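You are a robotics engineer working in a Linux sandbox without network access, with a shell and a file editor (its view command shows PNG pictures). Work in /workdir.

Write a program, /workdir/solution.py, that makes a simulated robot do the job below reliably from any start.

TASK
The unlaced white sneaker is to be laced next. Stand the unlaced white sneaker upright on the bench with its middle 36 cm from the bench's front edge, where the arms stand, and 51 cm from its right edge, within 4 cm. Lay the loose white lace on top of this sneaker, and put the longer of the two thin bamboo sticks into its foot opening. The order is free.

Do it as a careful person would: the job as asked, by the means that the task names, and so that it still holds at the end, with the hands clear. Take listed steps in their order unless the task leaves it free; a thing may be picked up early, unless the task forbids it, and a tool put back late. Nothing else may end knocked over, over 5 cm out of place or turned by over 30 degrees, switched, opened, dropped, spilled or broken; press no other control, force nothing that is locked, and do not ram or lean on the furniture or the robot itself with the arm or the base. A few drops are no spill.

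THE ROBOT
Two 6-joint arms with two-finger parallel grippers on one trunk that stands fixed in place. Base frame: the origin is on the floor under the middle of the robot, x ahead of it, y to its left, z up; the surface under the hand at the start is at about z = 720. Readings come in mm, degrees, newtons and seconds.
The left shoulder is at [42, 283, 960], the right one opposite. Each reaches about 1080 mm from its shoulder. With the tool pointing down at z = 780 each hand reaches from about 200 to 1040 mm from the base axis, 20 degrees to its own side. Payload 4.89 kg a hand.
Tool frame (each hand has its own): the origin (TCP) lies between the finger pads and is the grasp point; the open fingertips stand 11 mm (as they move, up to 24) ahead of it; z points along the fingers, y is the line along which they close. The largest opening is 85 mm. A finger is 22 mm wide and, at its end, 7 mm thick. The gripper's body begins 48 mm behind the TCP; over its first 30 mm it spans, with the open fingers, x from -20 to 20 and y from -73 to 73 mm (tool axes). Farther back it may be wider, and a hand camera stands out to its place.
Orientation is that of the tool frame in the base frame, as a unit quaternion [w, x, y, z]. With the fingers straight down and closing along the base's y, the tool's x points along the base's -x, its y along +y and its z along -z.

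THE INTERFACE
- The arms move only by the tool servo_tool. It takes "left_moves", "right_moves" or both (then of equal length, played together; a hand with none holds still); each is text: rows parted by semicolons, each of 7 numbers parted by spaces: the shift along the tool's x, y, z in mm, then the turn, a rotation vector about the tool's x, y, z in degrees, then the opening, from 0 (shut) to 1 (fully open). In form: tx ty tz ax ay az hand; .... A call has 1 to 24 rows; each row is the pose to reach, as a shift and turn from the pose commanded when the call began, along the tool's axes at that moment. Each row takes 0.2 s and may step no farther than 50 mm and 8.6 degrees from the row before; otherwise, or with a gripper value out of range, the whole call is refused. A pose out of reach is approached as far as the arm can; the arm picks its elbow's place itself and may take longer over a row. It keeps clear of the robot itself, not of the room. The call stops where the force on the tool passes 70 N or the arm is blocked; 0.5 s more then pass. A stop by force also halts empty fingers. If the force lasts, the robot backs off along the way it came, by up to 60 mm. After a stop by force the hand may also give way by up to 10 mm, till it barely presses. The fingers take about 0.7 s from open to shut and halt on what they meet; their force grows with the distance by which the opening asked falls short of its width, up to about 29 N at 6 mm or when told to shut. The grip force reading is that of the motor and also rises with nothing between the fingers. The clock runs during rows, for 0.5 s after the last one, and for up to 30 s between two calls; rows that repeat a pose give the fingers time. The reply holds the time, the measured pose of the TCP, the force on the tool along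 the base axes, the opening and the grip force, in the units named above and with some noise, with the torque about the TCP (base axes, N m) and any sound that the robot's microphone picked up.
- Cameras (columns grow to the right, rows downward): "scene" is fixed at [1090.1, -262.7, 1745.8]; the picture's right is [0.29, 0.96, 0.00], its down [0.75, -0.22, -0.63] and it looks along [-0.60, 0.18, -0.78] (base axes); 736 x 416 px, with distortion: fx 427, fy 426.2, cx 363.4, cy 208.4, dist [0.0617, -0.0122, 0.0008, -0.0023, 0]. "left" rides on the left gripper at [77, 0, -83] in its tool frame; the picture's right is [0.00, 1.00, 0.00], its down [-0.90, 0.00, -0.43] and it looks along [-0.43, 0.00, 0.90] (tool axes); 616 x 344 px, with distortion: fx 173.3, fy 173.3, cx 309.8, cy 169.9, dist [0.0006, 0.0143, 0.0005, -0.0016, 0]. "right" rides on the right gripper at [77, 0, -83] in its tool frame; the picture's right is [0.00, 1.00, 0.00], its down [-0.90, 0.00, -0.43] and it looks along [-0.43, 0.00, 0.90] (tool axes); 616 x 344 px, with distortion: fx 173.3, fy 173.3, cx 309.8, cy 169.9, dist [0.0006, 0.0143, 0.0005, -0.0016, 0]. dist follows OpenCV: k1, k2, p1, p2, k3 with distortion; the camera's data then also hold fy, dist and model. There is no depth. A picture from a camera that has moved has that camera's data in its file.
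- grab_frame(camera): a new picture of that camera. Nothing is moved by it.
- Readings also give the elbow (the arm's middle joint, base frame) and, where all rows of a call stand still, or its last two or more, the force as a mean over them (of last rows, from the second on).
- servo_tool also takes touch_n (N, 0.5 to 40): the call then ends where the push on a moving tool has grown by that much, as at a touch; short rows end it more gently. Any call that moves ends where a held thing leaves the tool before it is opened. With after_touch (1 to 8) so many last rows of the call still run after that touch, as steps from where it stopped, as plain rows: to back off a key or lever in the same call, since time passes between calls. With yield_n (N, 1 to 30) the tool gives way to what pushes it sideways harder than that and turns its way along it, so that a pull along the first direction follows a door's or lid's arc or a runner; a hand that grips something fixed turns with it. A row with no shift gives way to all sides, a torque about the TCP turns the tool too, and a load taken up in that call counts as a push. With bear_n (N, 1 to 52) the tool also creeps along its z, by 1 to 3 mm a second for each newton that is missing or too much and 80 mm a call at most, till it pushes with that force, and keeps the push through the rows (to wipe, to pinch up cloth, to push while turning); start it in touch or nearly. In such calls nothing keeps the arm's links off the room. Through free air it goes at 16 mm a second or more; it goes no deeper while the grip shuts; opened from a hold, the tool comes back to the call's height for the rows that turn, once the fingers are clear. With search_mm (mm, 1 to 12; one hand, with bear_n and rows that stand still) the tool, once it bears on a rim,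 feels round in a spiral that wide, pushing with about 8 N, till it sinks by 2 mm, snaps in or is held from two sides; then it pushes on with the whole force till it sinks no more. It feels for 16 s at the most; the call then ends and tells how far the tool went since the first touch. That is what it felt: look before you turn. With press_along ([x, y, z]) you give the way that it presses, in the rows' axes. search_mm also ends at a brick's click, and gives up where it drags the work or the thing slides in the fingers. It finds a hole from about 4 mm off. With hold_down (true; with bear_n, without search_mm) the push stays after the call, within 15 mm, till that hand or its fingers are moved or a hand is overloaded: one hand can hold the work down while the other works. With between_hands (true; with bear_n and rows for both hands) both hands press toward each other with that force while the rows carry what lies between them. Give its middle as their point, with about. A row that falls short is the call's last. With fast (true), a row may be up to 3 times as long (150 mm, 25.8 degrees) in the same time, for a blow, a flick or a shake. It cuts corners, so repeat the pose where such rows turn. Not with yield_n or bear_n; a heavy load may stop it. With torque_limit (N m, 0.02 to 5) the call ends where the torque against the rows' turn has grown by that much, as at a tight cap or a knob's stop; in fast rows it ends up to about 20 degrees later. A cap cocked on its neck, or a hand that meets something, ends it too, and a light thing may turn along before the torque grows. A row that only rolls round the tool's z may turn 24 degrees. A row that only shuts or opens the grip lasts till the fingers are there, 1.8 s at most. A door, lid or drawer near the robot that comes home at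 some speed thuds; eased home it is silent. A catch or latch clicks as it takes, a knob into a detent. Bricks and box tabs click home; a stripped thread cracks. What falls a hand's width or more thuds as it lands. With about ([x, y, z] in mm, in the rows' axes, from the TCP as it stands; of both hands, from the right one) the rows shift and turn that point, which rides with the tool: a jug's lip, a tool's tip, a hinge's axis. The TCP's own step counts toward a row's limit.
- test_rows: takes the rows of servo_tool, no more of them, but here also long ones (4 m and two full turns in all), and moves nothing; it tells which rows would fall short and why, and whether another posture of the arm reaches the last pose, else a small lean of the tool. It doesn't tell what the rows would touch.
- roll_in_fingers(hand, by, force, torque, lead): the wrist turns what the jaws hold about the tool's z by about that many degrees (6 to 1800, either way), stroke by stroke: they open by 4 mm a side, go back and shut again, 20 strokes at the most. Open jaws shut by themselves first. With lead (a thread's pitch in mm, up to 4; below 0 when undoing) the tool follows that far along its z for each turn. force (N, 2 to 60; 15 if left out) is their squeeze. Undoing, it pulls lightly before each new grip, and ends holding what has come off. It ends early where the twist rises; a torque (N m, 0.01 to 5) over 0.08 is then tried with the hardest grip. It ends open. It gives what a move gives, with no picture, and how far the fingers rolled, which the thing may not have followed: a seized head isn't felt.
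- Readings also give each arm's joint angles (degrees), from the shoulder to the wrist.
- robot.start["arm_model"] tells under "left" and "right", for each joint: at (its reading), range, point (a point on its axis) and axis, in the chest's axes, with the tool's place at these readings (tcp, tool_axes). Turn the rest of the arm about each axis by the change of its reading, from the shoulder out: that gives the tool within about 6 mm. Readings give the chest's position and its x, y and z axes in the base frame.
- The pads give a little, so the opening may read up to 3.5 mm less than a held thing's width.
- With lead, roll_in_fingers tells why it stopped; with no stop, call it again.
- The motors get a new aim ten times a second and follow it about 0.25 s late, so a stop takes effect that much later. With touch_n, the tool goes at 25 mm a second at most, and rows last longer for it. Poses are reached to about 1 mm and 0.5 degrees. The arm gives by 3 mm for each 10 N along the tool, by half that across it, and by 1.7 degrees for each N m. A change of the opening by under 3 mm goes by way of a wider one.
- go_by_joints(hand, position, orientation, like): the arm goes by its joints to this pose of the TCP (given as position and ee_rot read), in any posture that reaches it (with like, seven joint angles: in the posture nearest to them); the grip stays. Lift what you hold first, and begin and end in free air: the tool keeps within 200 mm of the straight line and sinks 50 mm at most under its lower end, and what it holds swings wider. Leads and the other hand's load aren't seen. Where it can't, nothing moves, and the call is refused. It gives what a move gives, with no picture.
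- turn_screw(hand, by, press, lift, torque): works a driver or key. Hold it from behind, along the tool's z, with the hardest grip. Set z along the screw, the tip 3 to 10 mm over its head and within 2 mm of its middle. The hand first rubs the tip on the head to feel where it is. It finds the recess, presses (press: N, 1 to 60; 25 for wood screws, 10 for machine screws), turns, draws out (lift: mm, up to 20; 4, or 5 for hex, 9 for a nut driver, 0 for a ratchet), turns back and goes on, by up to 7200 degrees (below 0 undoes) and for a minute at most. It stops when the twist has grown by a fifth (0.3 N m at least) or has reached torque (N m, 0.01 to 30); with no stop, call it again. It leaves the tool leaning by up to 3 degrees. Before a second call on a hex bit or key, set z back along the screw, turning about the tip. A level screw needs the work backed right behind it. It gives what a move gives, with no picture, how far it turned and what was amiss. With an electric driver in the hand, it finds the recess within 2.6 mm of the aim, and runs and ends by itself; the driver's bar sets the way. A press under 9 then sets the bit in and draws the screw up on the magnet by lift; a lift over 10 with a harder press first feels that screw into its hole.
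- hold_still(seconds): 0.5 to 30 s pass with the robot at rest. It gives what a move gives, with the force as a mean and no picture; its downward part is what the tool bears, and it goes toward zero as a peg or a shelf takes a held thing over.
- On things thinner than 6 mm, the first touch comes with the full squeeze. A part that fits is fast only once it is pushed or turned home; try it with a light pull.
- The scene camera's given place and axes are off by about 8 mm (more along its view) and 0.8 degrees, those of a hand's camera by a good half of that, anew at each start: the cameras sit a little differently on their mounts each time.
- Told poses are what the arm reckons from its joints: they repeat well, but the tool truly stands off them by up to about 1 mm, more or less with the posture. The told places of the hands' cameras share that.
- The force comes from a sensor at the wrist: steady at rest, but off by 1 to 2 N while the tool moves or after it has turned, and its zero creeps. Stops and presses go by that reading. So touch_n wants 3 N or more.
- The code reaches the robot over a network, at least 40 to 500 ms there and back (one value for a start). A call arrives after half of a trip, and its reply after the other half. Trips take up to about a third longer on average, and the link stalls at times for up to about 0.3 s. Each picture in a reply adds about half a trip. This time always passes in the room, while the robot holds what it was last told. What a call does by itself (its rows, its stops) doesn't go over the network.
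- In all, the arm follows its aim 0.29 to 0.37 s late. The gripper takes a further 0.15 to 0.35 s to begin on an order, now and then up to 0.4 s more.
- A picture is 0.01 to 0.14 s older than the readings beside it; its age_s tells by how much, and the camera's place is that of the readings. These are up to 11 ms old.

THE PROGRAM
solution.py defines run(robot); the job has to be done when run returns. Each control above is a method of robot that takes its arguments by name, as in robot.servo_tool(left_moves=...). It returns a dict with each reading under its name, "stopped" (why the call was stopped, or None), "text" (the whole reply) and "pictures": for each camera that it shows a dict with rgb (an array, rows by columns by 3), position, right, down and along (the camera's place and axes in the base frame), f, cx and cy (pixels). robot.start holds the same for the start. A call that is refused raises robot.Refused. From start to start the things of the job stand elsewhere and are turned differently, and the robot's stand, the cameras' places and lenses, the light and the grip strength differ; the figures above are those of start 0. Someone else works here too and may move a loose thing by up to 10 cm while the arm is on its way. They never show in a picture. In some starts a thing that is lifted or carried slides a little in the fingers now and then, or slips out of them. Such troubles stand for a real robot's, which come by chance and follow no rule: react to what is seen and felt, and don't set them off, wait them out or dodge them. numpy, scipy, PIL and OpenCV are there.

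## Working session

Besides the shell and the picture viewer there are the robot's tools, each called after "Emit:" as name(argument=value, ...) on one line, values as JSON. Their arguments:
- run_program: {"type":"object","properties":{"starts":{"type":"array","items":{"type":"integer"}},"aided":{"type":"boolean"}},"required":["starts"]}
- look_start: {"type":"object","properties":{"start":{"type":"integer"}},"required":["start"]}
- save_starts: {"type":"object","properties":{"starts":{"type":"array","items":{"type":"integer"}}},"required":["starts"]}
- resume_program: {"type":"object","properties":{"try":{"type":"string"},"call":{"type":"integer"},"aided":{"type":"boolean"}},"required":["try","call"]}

Start 0 reads:
clock: 0.0
left_position: [582.1, 216.0, 1078.9]
left_ee_rot: [0.0, 0.0, 1.0, 0.0]
left_ft_force: [0.0, 0.0, 0.0]
left_wrist_torque: [0.0, 0.0, 0.0]
left_gripper_width: 85.3
left_grasp_force: 0.1
left_joint angles: [7.5, 7.7, 0.0, 91.2, 98.9, 90.0, 7.5]
left_elbow: [114.9, 405.9, 1381.0]
right_position: [580.0, -247.9, 1118.6]
right_ee_rot: [0.001, 0.0, 1.0, 0.0]
right_ft_force: [0.0, 0.0, 0.0]
right_wrist_torque: [0.0, 0.0, 0.0]
right_gripper_width: 85.3
right_grasp_force: 0.1
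right_joint angles: [4.2, 5.3, 0.0, 88.0, 93.4, 90.0, 4.2]
right_elbow: [99.1, -409.9, 1383.1]
chest position: [-0.2, 0.1, 960.0]
chest axes: [[1.0, -0.0002, 0.0], [0.0002, 1.0, 0.0], [0.0, 0.0, 1.0]]
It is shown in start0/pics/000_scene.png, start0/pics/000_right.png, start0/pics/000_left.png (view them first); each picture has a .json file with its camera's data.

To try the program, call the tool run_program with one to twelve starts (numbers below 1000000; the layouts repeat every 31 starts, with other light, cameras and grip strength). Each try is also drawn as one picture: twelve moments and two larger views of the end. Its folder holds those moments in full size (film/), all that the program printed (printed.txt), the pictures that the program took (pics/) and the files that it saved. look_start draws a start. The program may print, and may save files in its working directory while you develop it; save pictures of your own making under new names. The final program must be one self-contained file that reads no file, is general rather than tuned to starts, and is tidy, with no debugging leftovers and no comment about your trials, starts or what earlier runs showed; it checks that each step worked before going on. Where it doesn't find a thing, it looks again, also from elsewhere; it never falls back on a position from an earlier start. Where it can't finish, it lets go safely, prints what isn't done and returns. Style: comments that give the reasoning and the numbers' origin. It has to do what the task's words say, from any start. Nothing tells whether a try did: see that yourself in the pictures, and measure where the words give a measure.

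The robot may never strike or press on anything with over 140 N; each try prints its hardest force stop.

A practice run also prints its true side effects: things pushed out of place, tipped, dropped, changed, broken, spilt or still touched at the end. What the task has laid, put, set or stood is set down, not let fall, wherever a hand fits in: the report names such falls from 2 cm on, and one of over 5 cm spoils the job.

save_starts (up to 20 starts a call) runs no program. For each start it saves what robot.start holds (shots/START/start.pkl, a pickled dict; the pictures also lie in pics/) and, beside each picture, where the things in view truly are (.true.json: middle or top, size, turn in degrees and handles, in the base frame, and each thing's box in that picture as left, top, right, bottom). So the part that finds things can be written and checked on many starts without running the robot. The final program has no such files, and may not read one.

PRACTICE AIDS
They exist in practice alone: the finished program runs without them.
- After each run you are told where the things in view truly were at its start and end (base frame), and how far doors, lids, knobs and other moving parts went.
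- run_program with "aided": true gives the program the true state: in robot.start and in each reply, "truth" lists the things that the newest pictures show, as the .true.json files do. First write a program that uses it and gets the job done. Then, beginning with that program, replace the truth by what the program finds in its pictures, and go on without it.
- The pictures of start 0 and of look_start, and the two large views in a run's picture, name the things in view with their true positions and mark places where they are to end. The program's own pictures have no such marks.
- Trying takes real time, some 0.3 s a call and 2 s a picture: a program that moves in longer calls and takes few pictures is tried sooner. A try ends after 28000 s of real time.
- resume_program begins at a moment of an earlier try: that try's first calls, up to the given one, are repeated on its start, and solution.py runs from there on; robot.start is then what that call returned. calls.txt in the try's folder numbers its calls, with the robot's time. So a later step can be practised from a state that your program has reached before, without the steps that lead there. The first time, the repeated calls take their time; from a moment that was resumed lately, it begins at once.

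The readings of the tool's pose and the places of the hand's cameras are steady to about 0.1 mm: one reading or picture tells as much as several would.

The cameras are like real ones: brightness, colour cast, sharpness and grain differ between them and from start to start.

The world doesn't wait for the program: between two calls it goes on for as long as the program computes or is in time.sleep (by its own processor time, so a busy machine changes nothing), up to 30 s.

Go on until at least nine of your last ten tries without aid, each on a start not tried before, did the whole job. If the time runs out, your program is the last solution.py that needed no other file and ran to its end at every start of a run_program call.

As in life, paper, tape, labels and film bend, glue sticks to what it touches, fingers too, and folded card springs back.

```bash
cd /workdir; ls -laR . | head -50; cat start0/pics/*.json; nproc; free -g; python3 -c "import cv2, scipy, numpy; print(cv2.__version__, scipy.__version__, numpy.__version__)"; pip list 2>/dev/null
```

```text
.:
total 16
drwxr-xr-x  4 agent agent 4096 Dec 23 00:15 .
drwxr-xr-x 22 root  root  4096 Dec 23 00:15 ..
drwxr-xr-x  2 agent agent 4096 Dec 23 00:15 pics
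drwxr-xr-x  3 agent agent 4096 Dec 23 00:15 start0

./pics:
total 8
drwxr-xr-x 2 agent agent 4096 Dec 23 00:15 .
drwxr-xr-x 4 agent agent 4096 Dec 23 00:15 ..

./start0:
total 12
drwxr-xr-x 3 agent agent 4096 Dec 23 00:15 .
drwxr-xr-x 4 agent agent 4096 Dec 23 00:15 ..
drwxr-xr-x 2 agent agent 4096 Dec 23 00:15 pics

./start0/pics:
total 1076
drwxr-xr-x 2 agent agent   4096 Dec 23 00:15 .
drwxr-xr-x 3 agent agent   4096 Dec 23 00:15 ..
-rw-r--r-- 1 agent agent    272 Jan  1  1970 000_left.json
-rw-r--r-- 1 agent agent 311150 Jan  1  1970 000_left.png
-rw-r--r-- 1 agent agent    273 Jan  1  1970 000_right.json
-rw-r--r-- 1 agent agent 338451 Jan  1  1970 000_right.png
-rw-r--r-- 1 agent agent    276 Jan  1  1970 000_scene.json
-rw-r--r-- 1 agent agent 427415 Jan  1  1970 000_scene.png
{"position": [506.1, 216.1, 1160.9], "right": [-0.0004, 1.0, -0.0001], "down": [0.9025, 0.0004, 0.4307], "along": [0.4307, 0.0001, -0.9025], "f": 173.3, "cx": 309.8, "cy": 169.9, "fy": 173.3, "dist": [0.0006, 0.0143, 0.0005, -0.0016, 0], "model": "radial", "age_s": 0.111}{"position": [503.2, -248.3, 1201.7], "right": [-0.0014, 1.0, -0.0002], "down": [0.9022, 0.0013, 0.4313], "along": [0.4313, 0.0004, -0.9022], "f": 173.3, "cx": 309.8, "cy": 169.9, "fy": 173.3, "dist": [0.0006, 0.0143, 0.0005, -0.0016, 0], "model": "radial", "age_s": 0.099}{"position": [1090.1, -262.7, 1745.8], "right": [0.2865, 0.9581, 0.0], "down": [0.7474, -0.2235, -0.6257], "along": [-0.5995, 0.1792, -0.7801], "f": 427.0, "cx": 363.4, "cy": 208.4, "fy": 426.2, "dist": [0.0617, -0.0122, 0.0008, -0.0023, 0], "model": "radial", "age_s": 0.095}2
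               total        used        free      shared  buff/cache   available
Mem:               3           0           3           0           0           3
Swap:              0           0           0
4.12.0 1.16.1 2.3.5
```

View /workdir/start0/pics/000_scene.png

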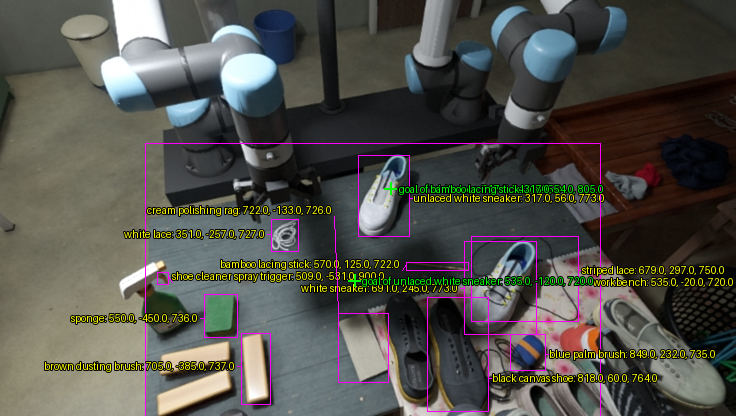

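View /workdir/start0/pics/000_right.png

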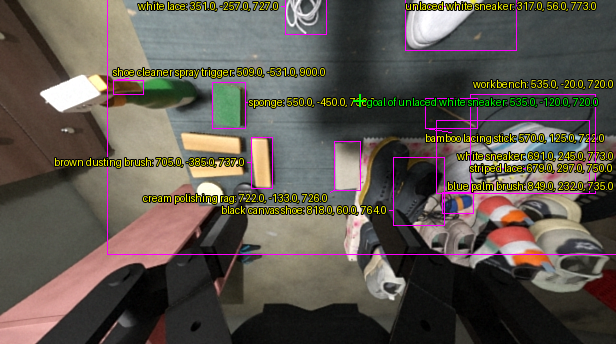

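View /workdir/start0/pics/000_left.png

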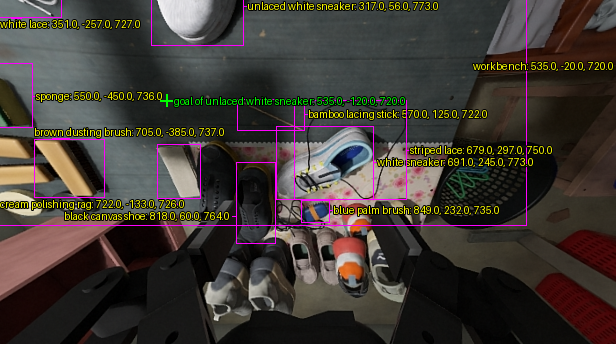

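Emit:
save_starts(starts=[0,1,2,3,4,5,6,7,8,9,10,11,12,13,14,15,16,17,18,19])

```text
shots/0: start.pkl, pics/000_scene.true.json, pics/000_right.true.json, pics/000_left.true.json
shots/1: start.pkl, pics/000_scene.true.json, pics/000_right.true.json, pics/000_left.true.json
shots/2: start.pkl, pics/000_scene.true.json, pics/000_right.true.json, pics/000_left.true.json
shots/3: start.pkl, pics/000_scene.true.json, pics/000_right.true.json, pics/000_left.true.json
shots/4: start.pkl, pics/000_scene.true.json, pics/000_right.true.json, pics/000_left.true.json
shots/5: start.pkl, pics/000_scene.true.json, pics/000_right.true.json, pics/000_left.true.json
shots/6: start.pkl, pics/000_scene.true.json, pics/000_right.true.json, pics/000_left.true.json
shots/7: start.pkl, pics/000_scene.true.json, pics/000_right.true.json, pics/000_left.true.json
shots/8: start.pkl, pics/000_scene.true.json, pics/000_right.true.json, pics/000_left.true.json
shots/9: start.pkl, pics/000_scene.true.json, pics/000_right.true.json, pics/000_left.true.json
shots/10: start.pkl, pics/000_scene.true.json, pics/000_right.true.json, pics/000_left.true.json
shots/11: start.pkl, pics/000_scene.true.json, pics/000_right.true.json, pics/000_left.true.json
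shots/12: start.pkl, pics/000_scene.true.json, pics/000_right.true.json, pics/000_left.true.json
shots/13: start.pkl, pics/000_scene.true.json, pics/000_right.true.json, pics/000_left.true.json
shots/14: start.pkl, pics/000_scene.true.json, pics/000_right.true.json, pics/000_left.true.json
shots/15: start.pkl, pics/000_scene.true.json, pics/000_right.true.json, pics/000_left.true.json
shots/16: start.pkl, pics/000_scene.true.json, pics/000_right.true.json, pics/000_left.true.json
shots/17: start.pkl, pics/000_scene.true.json, pics/000_right.true.json, pics/000_left.true.json
shots/18: start.pkl, pics/000_scene.true.json, pics/000_right.true.json, pics/000_left.true.json
shots/19: start.pkl, pics/000_scene.true.json, pics/000_right.true.json, pics/000_left.true.json
```

```bash
cd /workdir; ls shots/0 shots/0/pics; cat shots/0/pics/000_scene.true.json; echo; python3 -c "
import pickle
d=pickle.load(open('shots/0/start.pkl','rb'))
for k,v in d.items():
    if k=='pictures':
        for c,p in v.items(): print(c,{a:(b if a!='rgb' else b.shape) for a,b in p.items()})
    else: print(k,v)
"
```

```text
shots/0:
pics
start.pkl

shots/0/pics:
000_left.json
000_left.png
000_left.true.json
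000_right.json
000_right.png
000_right.true.json
000_scene.json
000_scene.png
000_scene.true.json
{"time_s": 0.0, "things": [{"name": "unlaced white sneaker", "centre": [317.0, 56.0, 773.0], "size": [275.0, 107.0, 107.0], "yaw": -42.0, "tilt": 0, "foot_top_z": [720.0, 827.0], "box": [358, 155, 409, 236]}, {"name": "workbench", "top": [535.0, -20.0, 720.0], "size": [1160.0, 200.0], "yaw": -90.0, "box": [145, 143, 600, 421]}, {"name": "white lace", "centre": [351.0, -257.0, 727.0], "corners": [[401.0, -256.0, 723.0], [300.0, -210.0, 722.0], [316.0, -266.0, 722.0], [383.0, -293.0, 722.0]], "top_z": 745.0, "box": [271, 219, 298, 251]}, {"name": "bamboo lacing stick", "centre": [570.0, 125.0, 722.0], "size": [170.0, 4.0, 4.0], "yaw": 65.0, "tilt": 0, "foot_top_z": [720.0, 724.0], "box": [406, 262, 468, 270]}, {"name": "white sneaker", "centre": [691.0, 245.0, 773.0], "size": [275.0, 107.0, 107.0], "yaw": -54.0, "tilt": 0, "foot_top_z": [720.0, 827.0], "box": [464, 241, 536, 334]}, {"name": "striped lace", "centre": [679.0, 297.0, 750.0], "corners": [[804.0, 401.0, 722.0], [573.0, 447.0, 722.0], [555.0, 252.0, 722.0], [724.0, 186.0, 784.0]], "top_z": 804.0, "box": [471, 236, 578, 321]}, {"name": "shoe cleaner spray trigger", "centre": [509.0, -531.0, 900.0], "handles": [[507.0, -525.0, 895.0]], "moves": "turns", "axis": [-0.94, -0.34, 0.0], "pivot": [511.0, -535.0, 923.0], "now": -0.0, "shut_open": [0.0, 20.0], "box": [157, 272, 168, 284]}, {"name": "brown dusting brush", "centre": [705.0, -385.0, 737.0], "size": [150.0, 46.0, 34.0], "yaw": -2.0, "tilt": 0, "foot_top_z": [720.0, 754.0], "box": [241, 333, 270, 404]}, {"name": "cream polishing rag", "centre": [722.0, -133.0, 726.0], "corners": [[801.0, -163.0, 723.0], [792.0, -94.0, 723.0], [643.0, -107.0, 723.0], [650.0, -176.0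, 723.0]], "top_z": 730.0, "own_corners": [[643.0, -107.0, 723.0], [645.0, -108.0, 729.0], [794.0, -97.0, 729.0], [792.0, -94.0, 723.0]], "lies_open": 0.55, "box": [338, 313, 388, 382]}, {"name": "sponge", "centre": [550.0, -450.0, 736.0], "corners": [[599.0, -428.0, 723.0], [511.0, -413.0, 723.0], [501.0, -472.0, 737.0], [589.0, -487.0, 749.0]], "top_z": 752.0, "box": [204, 294, 237, 337]}, {"name": "blue palm brush", "centre": [849.0, 232.0, 735.0], "size": [82.0, 50.0, 29.0], "yaw": -65.0, "tilt": 0, "foot_top_z": [720.0, 749.0], "box": [510, 334, 545, 370]}, {"name": "black canvas shoe", "centre": [818.0, 60.0, 764.0], "size": [256.0, 105.0, 88.0], "yaw": -6.0, "tilt": 0, "foot_top_z": [720.0, 808.0], "box": [427, 297, 488, 411]}]}
stopped None
text clock: 0.0
left_position: [582.1, 216.0, 1078.9]
left_ee_rot: [0.0, 0.0, 1.0, 0.0]
left_ft_force: [0.0, 0.0, 0.0]
left_wrist_torque: [0.0, 0.0, 0.0]
left_gripper_width: 85.3
left_grasp_force: 0.1
left_joint angles: [7.5, 7.7, 0.0, 91.2, 98.9, 90.0, 7.5]
left_elbow: [114.9, 405.9, 1381.0]
right_position: [580.0, -247.9, 1118.6]
right_ee_rot: [0.001, 0.0, 1.0, 0.0]
right_ft_force: [0.0, 0.0, 0.0]
right_wrist_torque: [0.0, 0.0, 0.0]
right_gripper_width: 85.3
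right_grasp_force: 0.1
right_joint angles: [4.2, 5.3, 0.0, 88.0, 93.4, 90.0, 4.2]
right_elbow: [99.1, -409.9, 1383.1]
chest position: [-0.2, 0.1, 960.0]
chest axes: [[1.0, -0.0002, 0.0], [0.0002, 1.0, 0.0], [0.0, 0.0, 1.0]]
clock 0.0
left_position [582.1, 216.0, 1078.9]
left_ee_rot [0.0, 0.0, 1.0, 0.0]
left_ft_force [0.0, 0.0, 0.0]
left_wrist_torque [0.0, 0.0, 0.0]
left_gripper_width 85.3
left_grasp_force 0.1
left_joint angles [7.5, 7.7, 0.0, 91.2, 98.9, 90.0, 7.5]
left_elbow [114.9, 405.9, 1381.0]
right_position [580.0, -247.9, 1118.6]
right_ee_rot [0.001, 0.0, 1.0, 0.0]
right_ft_force [0.0, 0.0, 0.0]
right_wrist_torque [0.0, 0.0, 0.0]
right_gripper_width 85.3
right_grasp_force 0.1
right_joint angles [4.2, 5.3, 0.0, 88.0, 93.4, 90.0, 4.2]
right_elbow [99.1, -409.9, 1383.1]
chest position [-0.2, 0.1, 960.0]
chest axes [[1.0, -0.0002, 0.0], [0.0002, 1.0, 0.0], [0.0, 0.0, 1.0]]
scene {'position': array([1090.1, -262.7, 1745.8]), 'right': array([0.2865, 0.9581, 0.    ]), 'down': array([ 0.7474, -0.2235, -0.6257]), 'along': array([-0.5995,  0.1792, -0.7801]), 'f': 427.0, 'cx': 363.4, 'cy': 208.4, 'fy': 426.2, 'dist': array([ 0.0617, -0.0122,  0.0008, -0.0023,  0.    ]), 'model': 'radial', 'age_s': 0.095, 'rgb': (416, 736, 3)}
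right {'position': array([ 503.2, -248.3, 1201.7]), 'right': array([-1.4e-03,  1.0e+00, -2.0e-04]), 'down': array([0.9022, 0.0013, 0.4313]), 'along': array([ 4.313e-01,  4.000e-04, -9.022e-01]), 'f': 173.3, 'cx': 309.8, 'cy': 169.9, 'fy': 173.3, 'dist': array([ 0.0006,  0.0143,  0.0005, -0.0016,  0.    ]), 'model': 'radial', 'age_s': 0.099, 'rgb': (344, 616, 3)}
left {'position': array([ 506.1,  216.1, 1160.9]), 'right': array([-4.e-04,  1.e+00, -1.e-04]), 'down': array([9.025e-01, 4.000e-04, 4.307e-01]), 'along': array([ 4.307e-01,  1.000e-04, -9.025e-01]), 'f': 173.3, 'cx': 309.8, 'cy': 169.9, 'fy': 173.3, 'dist': array([ 0.0006,  0.0143,  0.0005, -0.0016,  0.    ]), 'model': 'radial', 'age_s': 0.111, 'rgb': (344, 616, 3)}
arm_model {'left': {'at': [7.48, 7.66, 0.0, 91.18, 98.87, 90.0, 7.46], 'range': [[-170.0, 170.0], [-95.0, 112.0], [0.0, 0.0], [2.0, 164.0], [-66.0, 273.0], [-170.0, 170.0], [-175.0, 175.0]], 'point': [[60.0, 420.0, 0.0], [42.0, 283.2, 0.0], [42.0, 283.2, 0.0], [115.3, 405.7, 421.2], [499.3, 355.3, 360.9], [482.8, 229.3, 360.9], [582.0, 216.3, 260.9]], 'axis': [[0.0, 0.0, -1.0], [0.1302, 0.9915, 0.0], [0.0, 0.0, 0.0], [0.1302, 0.9915, 0.0], [-0.1302, -0.9915, 0.0], [0.9915, -0.1302, 0.0003], [-0.0003, 0.0001, 1.0]], 'slides': [False, False, False, False, False, False, False], 'tcp': [582.0, 216.3, 118.9], 'tool_axes': [[-1.0, 0.0003, -0.0003], [0.0003, 1.0, -0.0001], [0.0003, -0.0001, -1.0]]}, 'right': {'at': [4.18, 5.35, 0.0, 87.97, 93.38, 90.02, 4.15], 'range': [[-170.0, 170.0], [-95.0, 112.0], [0.0, 0.0], [2.0, 164.0], [-66.0, 273.0], [-170.0, 170.0], [-175.0, 175.0]], 'point': [[60.0, -420.0, 0.0], [49.9, -282.4, 0.0], [49.9, -282.4, 0.0], [99.0, -410.1, 423.2], [489.3, -381.6, 400.5], [480.0, -254.9, 400.5], [579.9, -247.6, 300.6]], 'axis': [[0.0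, 0.0, 1.0], [-0.073, 0.9973, 0.0], [0.0, 0.0, 0.0], [-0.073, 0.9973, 0.0], [0.073, -0.9973, 0.0], [-0.9973, -0.073, -0.0012], [0.0012, -0.0002, -1.0]], 'slides': [False, False, False, False, False, False, False], 'tcp': [580.0, -247.7, 158.6], 'tool_axes': [[-1.0, -0.0006, -0.0012], [-0.0006, 1.0, -0.0002], [0.0012, -0.0002, -1.0]]}}
```

```bash
cd /workdir; cat > /tmp/a.py <<'E'
import pickle,json,numpy as np,cv2
from PIL import Image
ims=[]
for s in range(20):
    d=pickle.load(open(f'shots/{s}/start.pkl','rb'))
    T={}
    for c in ['scene','left','right']:
        for t in json.load(open(f'shots/{s}/pics/000_{c}.true.json'))['things']: T[t['name']]=t
    print('==',s,d['pictures']['scene']['position'],d['left_position'],d['right_position'],d['chest position'])
    for n,t in T.items():
        if any(k in n for k in['sneaker','bench','white lace','stick','bamboo']):
            print('   ',n,t.get('centre',t.get('top')),t.get('size',t.get('corners')),t.get('yaw'),t.get('tilt'),t.get('top_z'))
    print('    others:',[n for n in T if not any(k in n for k in['sneaker','bench','white lace','stick','bamboo'])])
    ims.append(d['pictures']['scene']['rgb'])
for k in range(0,20,4):
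    Image.fromarray(np.vstack([np.hstack(ims[k:k+2]),np.hstack(ims[k+2:k+4])])).save(f'/tmp/m{k//4}.png')
E
python3 /tmp/a.py
```

```text
== 0 [1090.1 -262.7 1745.8] [582.1, 216.0, 1078.9] [580.0, -247.9, 1118.6] [-0.2, 0.1, 960.0]
    unlaced white sneaker [317.0, 56.0, 773.0] [275.0, 107.0, 107.0] -42.0 0 None
    workbench [535.0, -20.0, 720.0] [1160.0, 200.0] -90.0 None None
    white lace [351.0, -257.0, 727.0] [[401.0, -256.0, 723.0], [300.0, -210.0, 722.0], [316.0, -266.0, 722.0], [383.0, -293.0, 722.0]] None None 745.0
    bamboo lacing stick [570.0, 125.0, 722.0] [170.0, 4.0, 4.0] 65.0 0 None
    white sneaker [691.0, 245.0, 773.0] [275.0, 107.0, 107.0] -54.0 0 None
    others: ['striped lace', 'shoe cleaner spray trigger', 'brown dusting brush', 'cream polishing rag', 'sponge', 'blue palm brush', 'black canvas shoe']
== 1 [1172.3   70.7 1652.4] [590.5, 426.1, 1077.8] [471.9, -50.4, 1133.9] [0.0, 0.1, 960.0]
    unlaced white sneaker [288.0, 253.0, 773.0] [275.0, 107.0, 107.0] 47.0 0 None
    workbench [485.0, 30.0, 720.0] [1160.0, 200.0] -90.0 None None
    white lace [301.0, -207.0, 727.0] [[351.0, -206.0, 723.0], [251.0, -160.0, 722.0], [266.0, -216.0, 722.0], [333.0, -243.0, 722.0]] None None 745.0
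    bamboo lacing stick [520.0, 175.0, 722.0] [170.0, 4.0, 4.0] 65.0 0 None
    white sneaker [641.0, 295.0, 773.0] [275.0, 107.0, 107.0] -54.0 0 None
    others: ['striped lace', 'beige skate shoe', 'orange-heeled running shoe', 'blue palm brush']
== 2 [ 994.3  -90.3 1855.4] [536.5, 162.3, 1108.3] [600.6, -352.4, 1111.5] [0.1, 0.1, 959.9]
    unlaced white sneaker [329.0, 18.0, 773.0] [275.0, 107.0, 107.0] -43.0 0 None
    workbench [535.0, -20.0, 720.0] [1160.0, 200.0] -90.0 None None
    white lace [351.0, -257.0, 727.0] [[401.0, -256.0, 723.0], [301.0, -210.0, 722.0], [316.0, -266.0, 722.0], [383.0, -293.0, 722.0]] None None 745.0
    bamboo lacing stick [570.0, 125.0, 722.0] [170.0, 4.0, 4.0] 65.0 0 None
    white sneaker [691.0, 245.0, 773.0] [275.0, 107.0, 107.0] -54.0 0 None
    others: ['shoe cleaner spray trigger', 'shoe cleaner spray', 'brown dusting brush', 'sponge', 'pale buffing brush', 'striped lace', 'black polishing brush', 'lid of the black polish']
== 3 [1159.4 -571.2 1472.2] [543.8, 135.5, 1073.2] [570.4, -277.9, 1122.9] [-0.0, 0.0, 960.0]
    unlaced white sneaker [326.0, 31.0, 773.0] [275.0, 107.0, 107.0] 91.0 0 None
    workbench [485.0, -70.0, 720.0] [1160.0, 200.0] -90.0 None None
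    white lace [301.0, -307.0, 727.0] [[351.0, -306.0, 723.0], [250.0, -260.0, 722.0], [266.0, -316.0, 722.0], [333.0, -343.0, 722.0]] None None 745.0
    bamboo lacing stick [520.0, 75.0, 722.0] [170.0, 4.0, 4.0] 65.0 0 None
    white sneaker [641.0, 195.0, 773.0] [275.0, 107.0, 107.0] -54.0 0 None
    others: ['striped lace', 'shoe cleaner spray trigger', 'black canvas shoe', 'cream polishing rag', 'brown dusting brush', 'blue palm brush', 'black lace']
== 4 [1317.  -277.9 1545.3] [526.6, 192.0, 1052.4] [510.3, -232.0, 1143.2] [-0.2, -0.0, 959.9]
    unlaced white sneaker [458.0, 27.0, 773.0] [275.0, 107.0, 107.0] 93.0 0 None
    workbench [585.0, -20.0, 720.0] [1160.0, 200.0] -90.0 None None
    white lace [401.0, -257.0, 727.0] [[451.0, -256.0, 723.0], [350.0, -210.0, 722.0], [366.0, -266.0, 722.0], [433.0, -293.0, 722.0]] None None 745.0
    bamboo lacing stick [620.0, 125.0, 722.0] [170.0, 4.0, 4.0] 65.0 0 None
    white sneaker [741.0, 245.0, 773.0] [275.0, 107.0, 107.0] -54.0 0 None
    others: ['striped lace', 'shoe cleaner spray trigger']
== 5 [1560.2 -814.2 2080.4] [516.0, 219.9, 1109.6] [539.0, -286.2, 1080.7] [-0.0, 0.1, 960.1]
    unlaced white sneaker [335.0, 15.0, 773.0] [275.0, 107.0, 107.0] -87.0 0 None
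    workbench [485.0, -20.0, 720.0] [1160.0, 200.0] -90.0 None None
    white lace [301.0, -257.0, 727.0] [[351.0, -256.0, 723.0], [251.0, -210.0, 722.0], [266.0, -266.0, 722.0], [333.0, -293.0, 722.0]] None None 745.0
    bamboo lacing stick [520.0, 125.0, 722.0] [170.0, 4.0, 4.0] 65.0 0 None
    white sneaker [641.0, 245.0, 773.0] [275.0, 107.0, 107.0] -54.0 0 None
    others: ['shoe cleaner spray trigger', 'brown dusting brush', 'sponge', 'striped lace', 'shoe cleaner spray', 'cream polishing rag', 'pale buffing brush', 'black polishing brush', 'lid of the black polish']
== 6 [1000.9   90.2 1812.8] [531.5, 178.4, 1118.5] [580.2, -369.8, 1040.7] [-0.1, 0.1, 959.9]
    unlaced white sneaker [427.0, 23.0, 773.0] [275.0, 107.0, 107.0] 90.0 0 None
    workbench [485.0, -20.0, 720.0] [1160.0, 200.0] -90.0 None None
    white lace [301.0, -257.0, 727.0] [[351.0, -256.0, 723.0], [250.0, -210.0, 722.0], [266.0, -266.0, 722.0], [333.0, -293.0, 722.0]] None None 745.0
    bamboo lacing stick [520.0, 125.0, 722.0] [170.0, 4.0, 4.0] 65.0 0 None
    white sneaker [641.0, 245.0, 773.0] [275.0, 107.0, 107.0] -54.0 0 None
    others: ['shoe cleaner spray trigger', 'brown dusting brush', 'sponge', 'shoe cleaner spray', 'pale buffing brush', 'black polishing brush', 'lid of the black polish', 'lid of the clear polish', 'striped lace', 'cream polishing rag', 'tin of clear polish']
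== 7 [1056.1  296.8 1774.3] [501.9, 248.4, 1127.6] [548.9, -113.9, 1093.9] [0.0, -0.0, 959.9]
    unlaced white sneaker [357.0, 151.0, 773.0] [275.0, 107.0, 107.0] 93.0 0 None
    workbench [535.0, 30.0, 720.0] [1160.0, 200.0] -90.0 None None
    white lace [351.0, -207.0, 727.0] [[401.0, -206.0, 723.0], [300.0, -160.0, 722.0], [316.0, -216.0, 722.0], [383.0, -243.0, 722.0]] None None 745.0
    bamboo lacing stick [570.0, 175.0, 722.0] [170.0, 4.0, 4.0] 65.0 0 None
    white sneaker [691.0, 295.0, 773.0] [275.0, 107.0, 107.0] -54.0 0 None
    others: ['cream polishing rag', 'shoe cleaner spray trigger', 'black canvas shoe', 'striped lace', 'brown dusting brush']
== 8 [1147.6  169.  1757.9] [598.8, 224.2, 1038.4] [589.2, -247.1, 1105.2] [-0.0, 0.2, 960.1]
    unlaced white sneaker [389.0, 47.0, 773.0] [275.0, 107.0, 107.0] 139.0 0 None
    workbench [585.0, -20.0, 720.0] [1160.0, 200.0] -90.0 None None
    white lace [401.0, -257.0, 727.0] [[451.0, -256.0, 723.0], [350.0, -210.0, 722.0], [366.0, -266.0, 722.0], [433.0, -293.0, 722.0]] None None 745.0
    bamboo lacing stick [620.0, 125.0, 722.0] [170.0, 4.0, 4.0] 65.0 0 None
    white sneaker [741.0, 245.0, 773.0] [275.0, 107.0, 107.0] -54.0 0 None
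    others: ['striped lace', 'shoe cleaner spray trigger', 'sponge', 'brown dusting brush', 'blue palm brush', 'black canvas shoe', 'cream polishing rag', 'shoe cleaner spray', 'black lace']
== 9 [1441.4  299.5 1888.8] [664.8, 439.9, 1061.2] [545.8, -127.7, 1146.0] [0.1, -0.0, 960.0]
    unlaced white sneaker [344.0, 171.0, 773.0] [275.0, 107.0, 107.0] 138.0 0 None
    workbench [535.0, -20.0, 720.0] [1160.0, 200.0] -90.0 None None
    white lace [351.0, -257.0, 727.0] [[401.0, -256.0, 723.0], [301.0, -210.0, 722.0], [316.0, -266.0, 722.0], [383.0, -293.0, 722.0]] None None 745.0
    bamboo lacing stick [570.0, 125.0, 722.0] [170.0, 4.0, 4.0] 65.0 0 None
    white sneaker [691.0, 245.0, 773.0] [275.0, 107.0, 107.0] -54.0 0 None
    others: ['striped lace', 'beige skate shoe', 'orange-heeled running shoe', 'blue palm brush']
== 10 [1123.   683.2 1480.2] [620.7, 246.7, 1095.2] [619.4, -301.6, 1111.6] [-0.1, 0.0, 960.1]
    unlaced white sneaker [322.0, 104.0, 773.0] [275.0, 107.0, 107.0] -90.0 0 None
    workbench [635.0, -20.0, 720.0] [1160.0, 200.0] -90.0 None None
    white lace [451.0, -257.0, 727.0] [[501.0, -256.0, 723.0], [400.0, -210.0, 722.0], [416.0, -266.0, 722.0], [483.0, -293.0, 722.0]] None None 745.0
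    bamboo lacing stick [670.0, 125.0, 722.0] [170.0, 4.0, 4.0] 65.0 0 None
    white sneaker [791.0, 245.0, 773.0] [275.0, 107.0, 107.0] -54.0 0 None
    others: ['shoe cleaner spray trigger', 'striped lace', 'sponge', 'shoe cleaner spray', 'brown dusting brush', 'pale buffing brush']
== 11 [1148.4 -476.1 1535.2] [524.8, 197.9, 1078.8] [612.7, -279.9, 1076.4] [0.1, -0.1, 960.0]
    unlaced white sneaker [318.0, 111.0, 773.0] [275.0, 107.0, 107.0] 87.0 0 None
    workbench [485.0, -20.0, 720.0] [1160.0, 200.0] -90.0 None None
    white lace [301.0, -257.0, 727.0] [[351.0, -256.0, 723.0], [250.0, -210.0, 722.0], [266.0, -266.0, 722.0], [333.0, -293.0, 722.0]] None None 745.0
    bamboo lacing stick [520.0, 125.0, 722.0] [170.0, 4.0, 4.0] 65.0 0 None
    white sneaker [641.0, 245.0, 773.0] [275.0, 107.0, 107.0] -54.0 0 None
    others: ['shoe cleaner spray trigger', 'brown dusting brush', 'striped lace', 'cream polishing rag', 'sponge', 'lid of the black polish', 'pale buffing brush', 'black polishing brush', 'tin of black polish', 'shoe cleaner spray', 'black canvas shoe']
== 12 [1062.2 -365.7 1758.2] [579.8, 398.3, 1132.4] [596.7, -169.9, 1096.8] [-0.1, -0.1, 960.0]
    unlaced white sneaker [410.0, 218.0, 773.0] [275.0, 107.0, 107.0] -135.0 0 None
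    workbench [585.0, 30.0, 720.0] [1160.0, 200.0] -90.0 None None
    white lace [401.0, -207.0, 727.0] [[451.0, -206.0, 723.0], [350.0, -160.0, 722.0], [366.0, -216.0, 722.0], [433.0, -243.0, 722.0]] None None 745.0
    bamboo lacing stick [620.0, 175.0, 722.0] [170.0, 4.0, 4.0] 65.0 0 None
    white sneaker [741.0, 295.0, 773.0] [275.0, 107.0, 107.0] -54.0 0 None
    others: ['shoe cleaner spray trigger', 'striped lace', 'cream polishing rag', 'brown dusting brush', 'sponge']
== 13 [1086.6 -573.2 1564.7] [545.1, 130.2, 1064.4] [501.6, -250.6, 1127.1] [-0.0, -0.2, 959.9]
    unlaced white sneaker [242.0, 34.0, 773.0] [275.0, 107.0, 107.0] 87.0 0 None
    workbench [535.0, -20.0, 720.0] [1160.0, 200.0] -90.0 None None
    white lace [351.0, -257.0, 727.0] [[401.0, -256.0, 723.0], [300.0, -210.0, 722.0], [316.0, -266.0, 722.0], [383.0, -293.0, 722.0]] None None 745.0
    bamboo lacing stick [570.0, 125.0, 722.0] [170.0, 4.0, 4.0] 65.0 0 None
    white sneaker [691.0, 245.0, 773.0] [275.0, 107.0, 107.0] -54.0 0 None
    others: ['shoe cleaner spray trigger', 'striped lace', 'black canvas shoe', 'sponge']
== 14 [1051.9   78.  1811.5] [589.9, 249.4, 1060.7] [510.5, -230.9, 1091.2] [0.0, -0.0, 959.9]
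    unlaced white sneaker [339.0, 28.0, 773.0] [275.0, 107.0, 107.0] -139.0 0 None
    workbench [535.0, -20.0, 720.0] [1160.0, 200.0] -90.0 None None
    white lace [351.0, -257.0, 727.0] [[401.0, -256.0, 723.0], [300.0, -210.0, 722.0], [316.0, -266.0, 722.0], [383.0, -293.0, 722.0]] None None 745.0
    bamboo lacing stick [570.0, 125.0, 722.0] [170.0, 4.0, 4.0] 65.0 0 None
    white sneaker [691.0, 245.0, 773.0] [275.0, 107.0, 107.0] -54.0 0 None
    others: ['striped lace', 'shoe cleaner spray trigger', 'blue palm brush', 'sponge', 'brown dusting brush', 'cream polishing rag', 'black canvas shoe', 'black lace', 'shoe cleaner spray']
== 15 [1345.4 -477.4 1918.1] [606.9, 320.7, 1111.7] [529.1, -185.4, 1071.0] [0.1, 0.2, 960.2]
    unlaced white sneaker [299.0, 78.0, 773.0] [275.0, 107.0, 107.0] 46.0 0 None
    workbench [535.0, -20.0, 720.0] [1160.0, 200.0] -90.0 None None
    white lace [351.0, -257.0, 727.0] [[401.0, -256.0, 723.0], [301.0, -210.0, 722.0], [316.0, -266.0, 722.0], [383.0, -293.0, 722.0]] None None 745.0
    bamboo lacing stick [570.0, 125.0, 722.0] [170.0, 4.0, 4.0] 65.0 0 None
    white sneaker [691.0, 245.0, 773.0] [275.0, 107.0, 107.0] -54.0 0 None
    others: ['striped lace', 'shoe cleaner spray trigger', 'cream polishing rag', 'brown dusting brush', 'black canvas shoe', 'sponge', 'beige skate shoe']
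== 16 [1151.5  534.8 1550.6] [635.3, 447.5, 1136.3] [549.8, -109.1, 1084.6] [-0.1, 0.1, 960.1]
    unlaced white sneaker [378.0, 158.0, 773.0] [275.0, 107.0, 107.0] 130.0 0 None
    workbench [535.0, 30.0, 720.0] [1160.0, 200.0] -90.0 None None
    white lace [351.0, -207.0, 727.0] [[401.0, -206.0, 723.0], [300.0, -160.0, 722.0], [316.0, -216.0, 722.0], [383.0, -243.0, 722.0]] None None 745.0
    bamboo lacing stick [570.0, 175.0, 722.0] [170.0, 4.0, 4.0] 65.0 0 None
    white sneaker [691.0, 295.0, 773.0] [275.0, 107.0, 107.0] -54.0 0 None
    others: ['cream polishing rag', 'striped lace', 'shoe cleaner spray trigger', 'black canvas shoe', 'beige skate shoe', 'brown dusting brush']
== 17 [1455.  -654.8 2334.6] [619.0, 153.3, 1089.8] [578.6, -330.3, 1134.9] [0.1, 0.1, 959.9]
    unlaced white sneaker [336.0, 35.0, 773.0] [275.0, 107.0, 107.0] 179.0 0 None
    workbench [535.0, -70.0, 720.0] [1160.0, 200.0] -90.0 None None
    white lace [351.0, -307.0, 727.0] [[401.0, -306.0, 723.0], [300.0, -260.0, 722.0], [316.0, -316.0, 722.0], [383.0, -343.0, 722.0]] None None 745.0
    bamboo lacing stick [570.0, 75.0, 722.0] [170.0, 4.0, 4.0] 65.0 0 None
    white sneaker [691.0, 195.0, 773.0] [275.0, 107.0, 107.0] -54.0 0 None
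    others: ['shoe cleaner spray trigger', 'striped lace', 'black canvas shoe', 'blue palm brush', 'brown dusting brush', 'sponge', 'black lace', 'shoe cleaner spray']
== 18 [1267.6 -332.  1518.5] [625.7, 343.1, 1126.1] [592.5, -136.5, 1101.7] [-0.1, -0.2, 959.9]
    unlaced white sneaker [386.0, 167.0, 773.0] [275.0, 107.0, 107.0] -92.0 0 None
    workbench [535.0, -20.0, 720.0] [1160.0, 200.0] -90.0 None None
    white lace [351.0, -257.0, 727.0] [[401.0, -256.0, 723.0], [300.0, -210.0, 722.0], [316.0, -266.0, 722.0], [383.0, -293.0, 722.0]] None None 745.0
    bamboo lacing stick [570.0, 125.0, 722.0] [170.0, 4.0, 4.0] 65.0 0 None
    white sneaker [691.0, 245.0, 773.0] [275.0, 107.0, 107.0] -54.0 0 None
    others: ['striped lace', 'cream polishing rag', 'black canvas shoe', 'beige skate shoe']
== 19 [1188.7  378.  2046.2] [628.0, 385.2, 1098.0] [554.1, -214.9, 1069.2] [-0.4, -0.3, 959.8]
    unlaced white sneaker [311.0, 166.0, 773.0] [275.0, 107.0, 107.0] -166.0 0 None
    workbench [485.0, -20.0, 720.0] [1160.0, 200.0] -90.0 None None
    white lace [301.0, -258.0, 727.0] [[351.0, -256.0, 723.0], [250.0, -210.0, 722.0], [266.0, -266.0, 722.0], [332.0, -293.0, 722.0]] None None 745.0
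    bamboo lacing stick [520.0, 125.0, 722.0] [170.0, 4.0, 4.0] 65.0 0 None
    white sneaker [640.0, 245.0, 773.0] [275.0, 107.0, 107.0] -54.0 0 None
    others: ['striped lace', 'beige skate shoe', 'shoe cleaner spray trigger', 'cream polishing rag', 'brown dusting brush', 'black canvas shoe', 'orange-heeled running shoe', 'sponge', 'blue palm brush']
```

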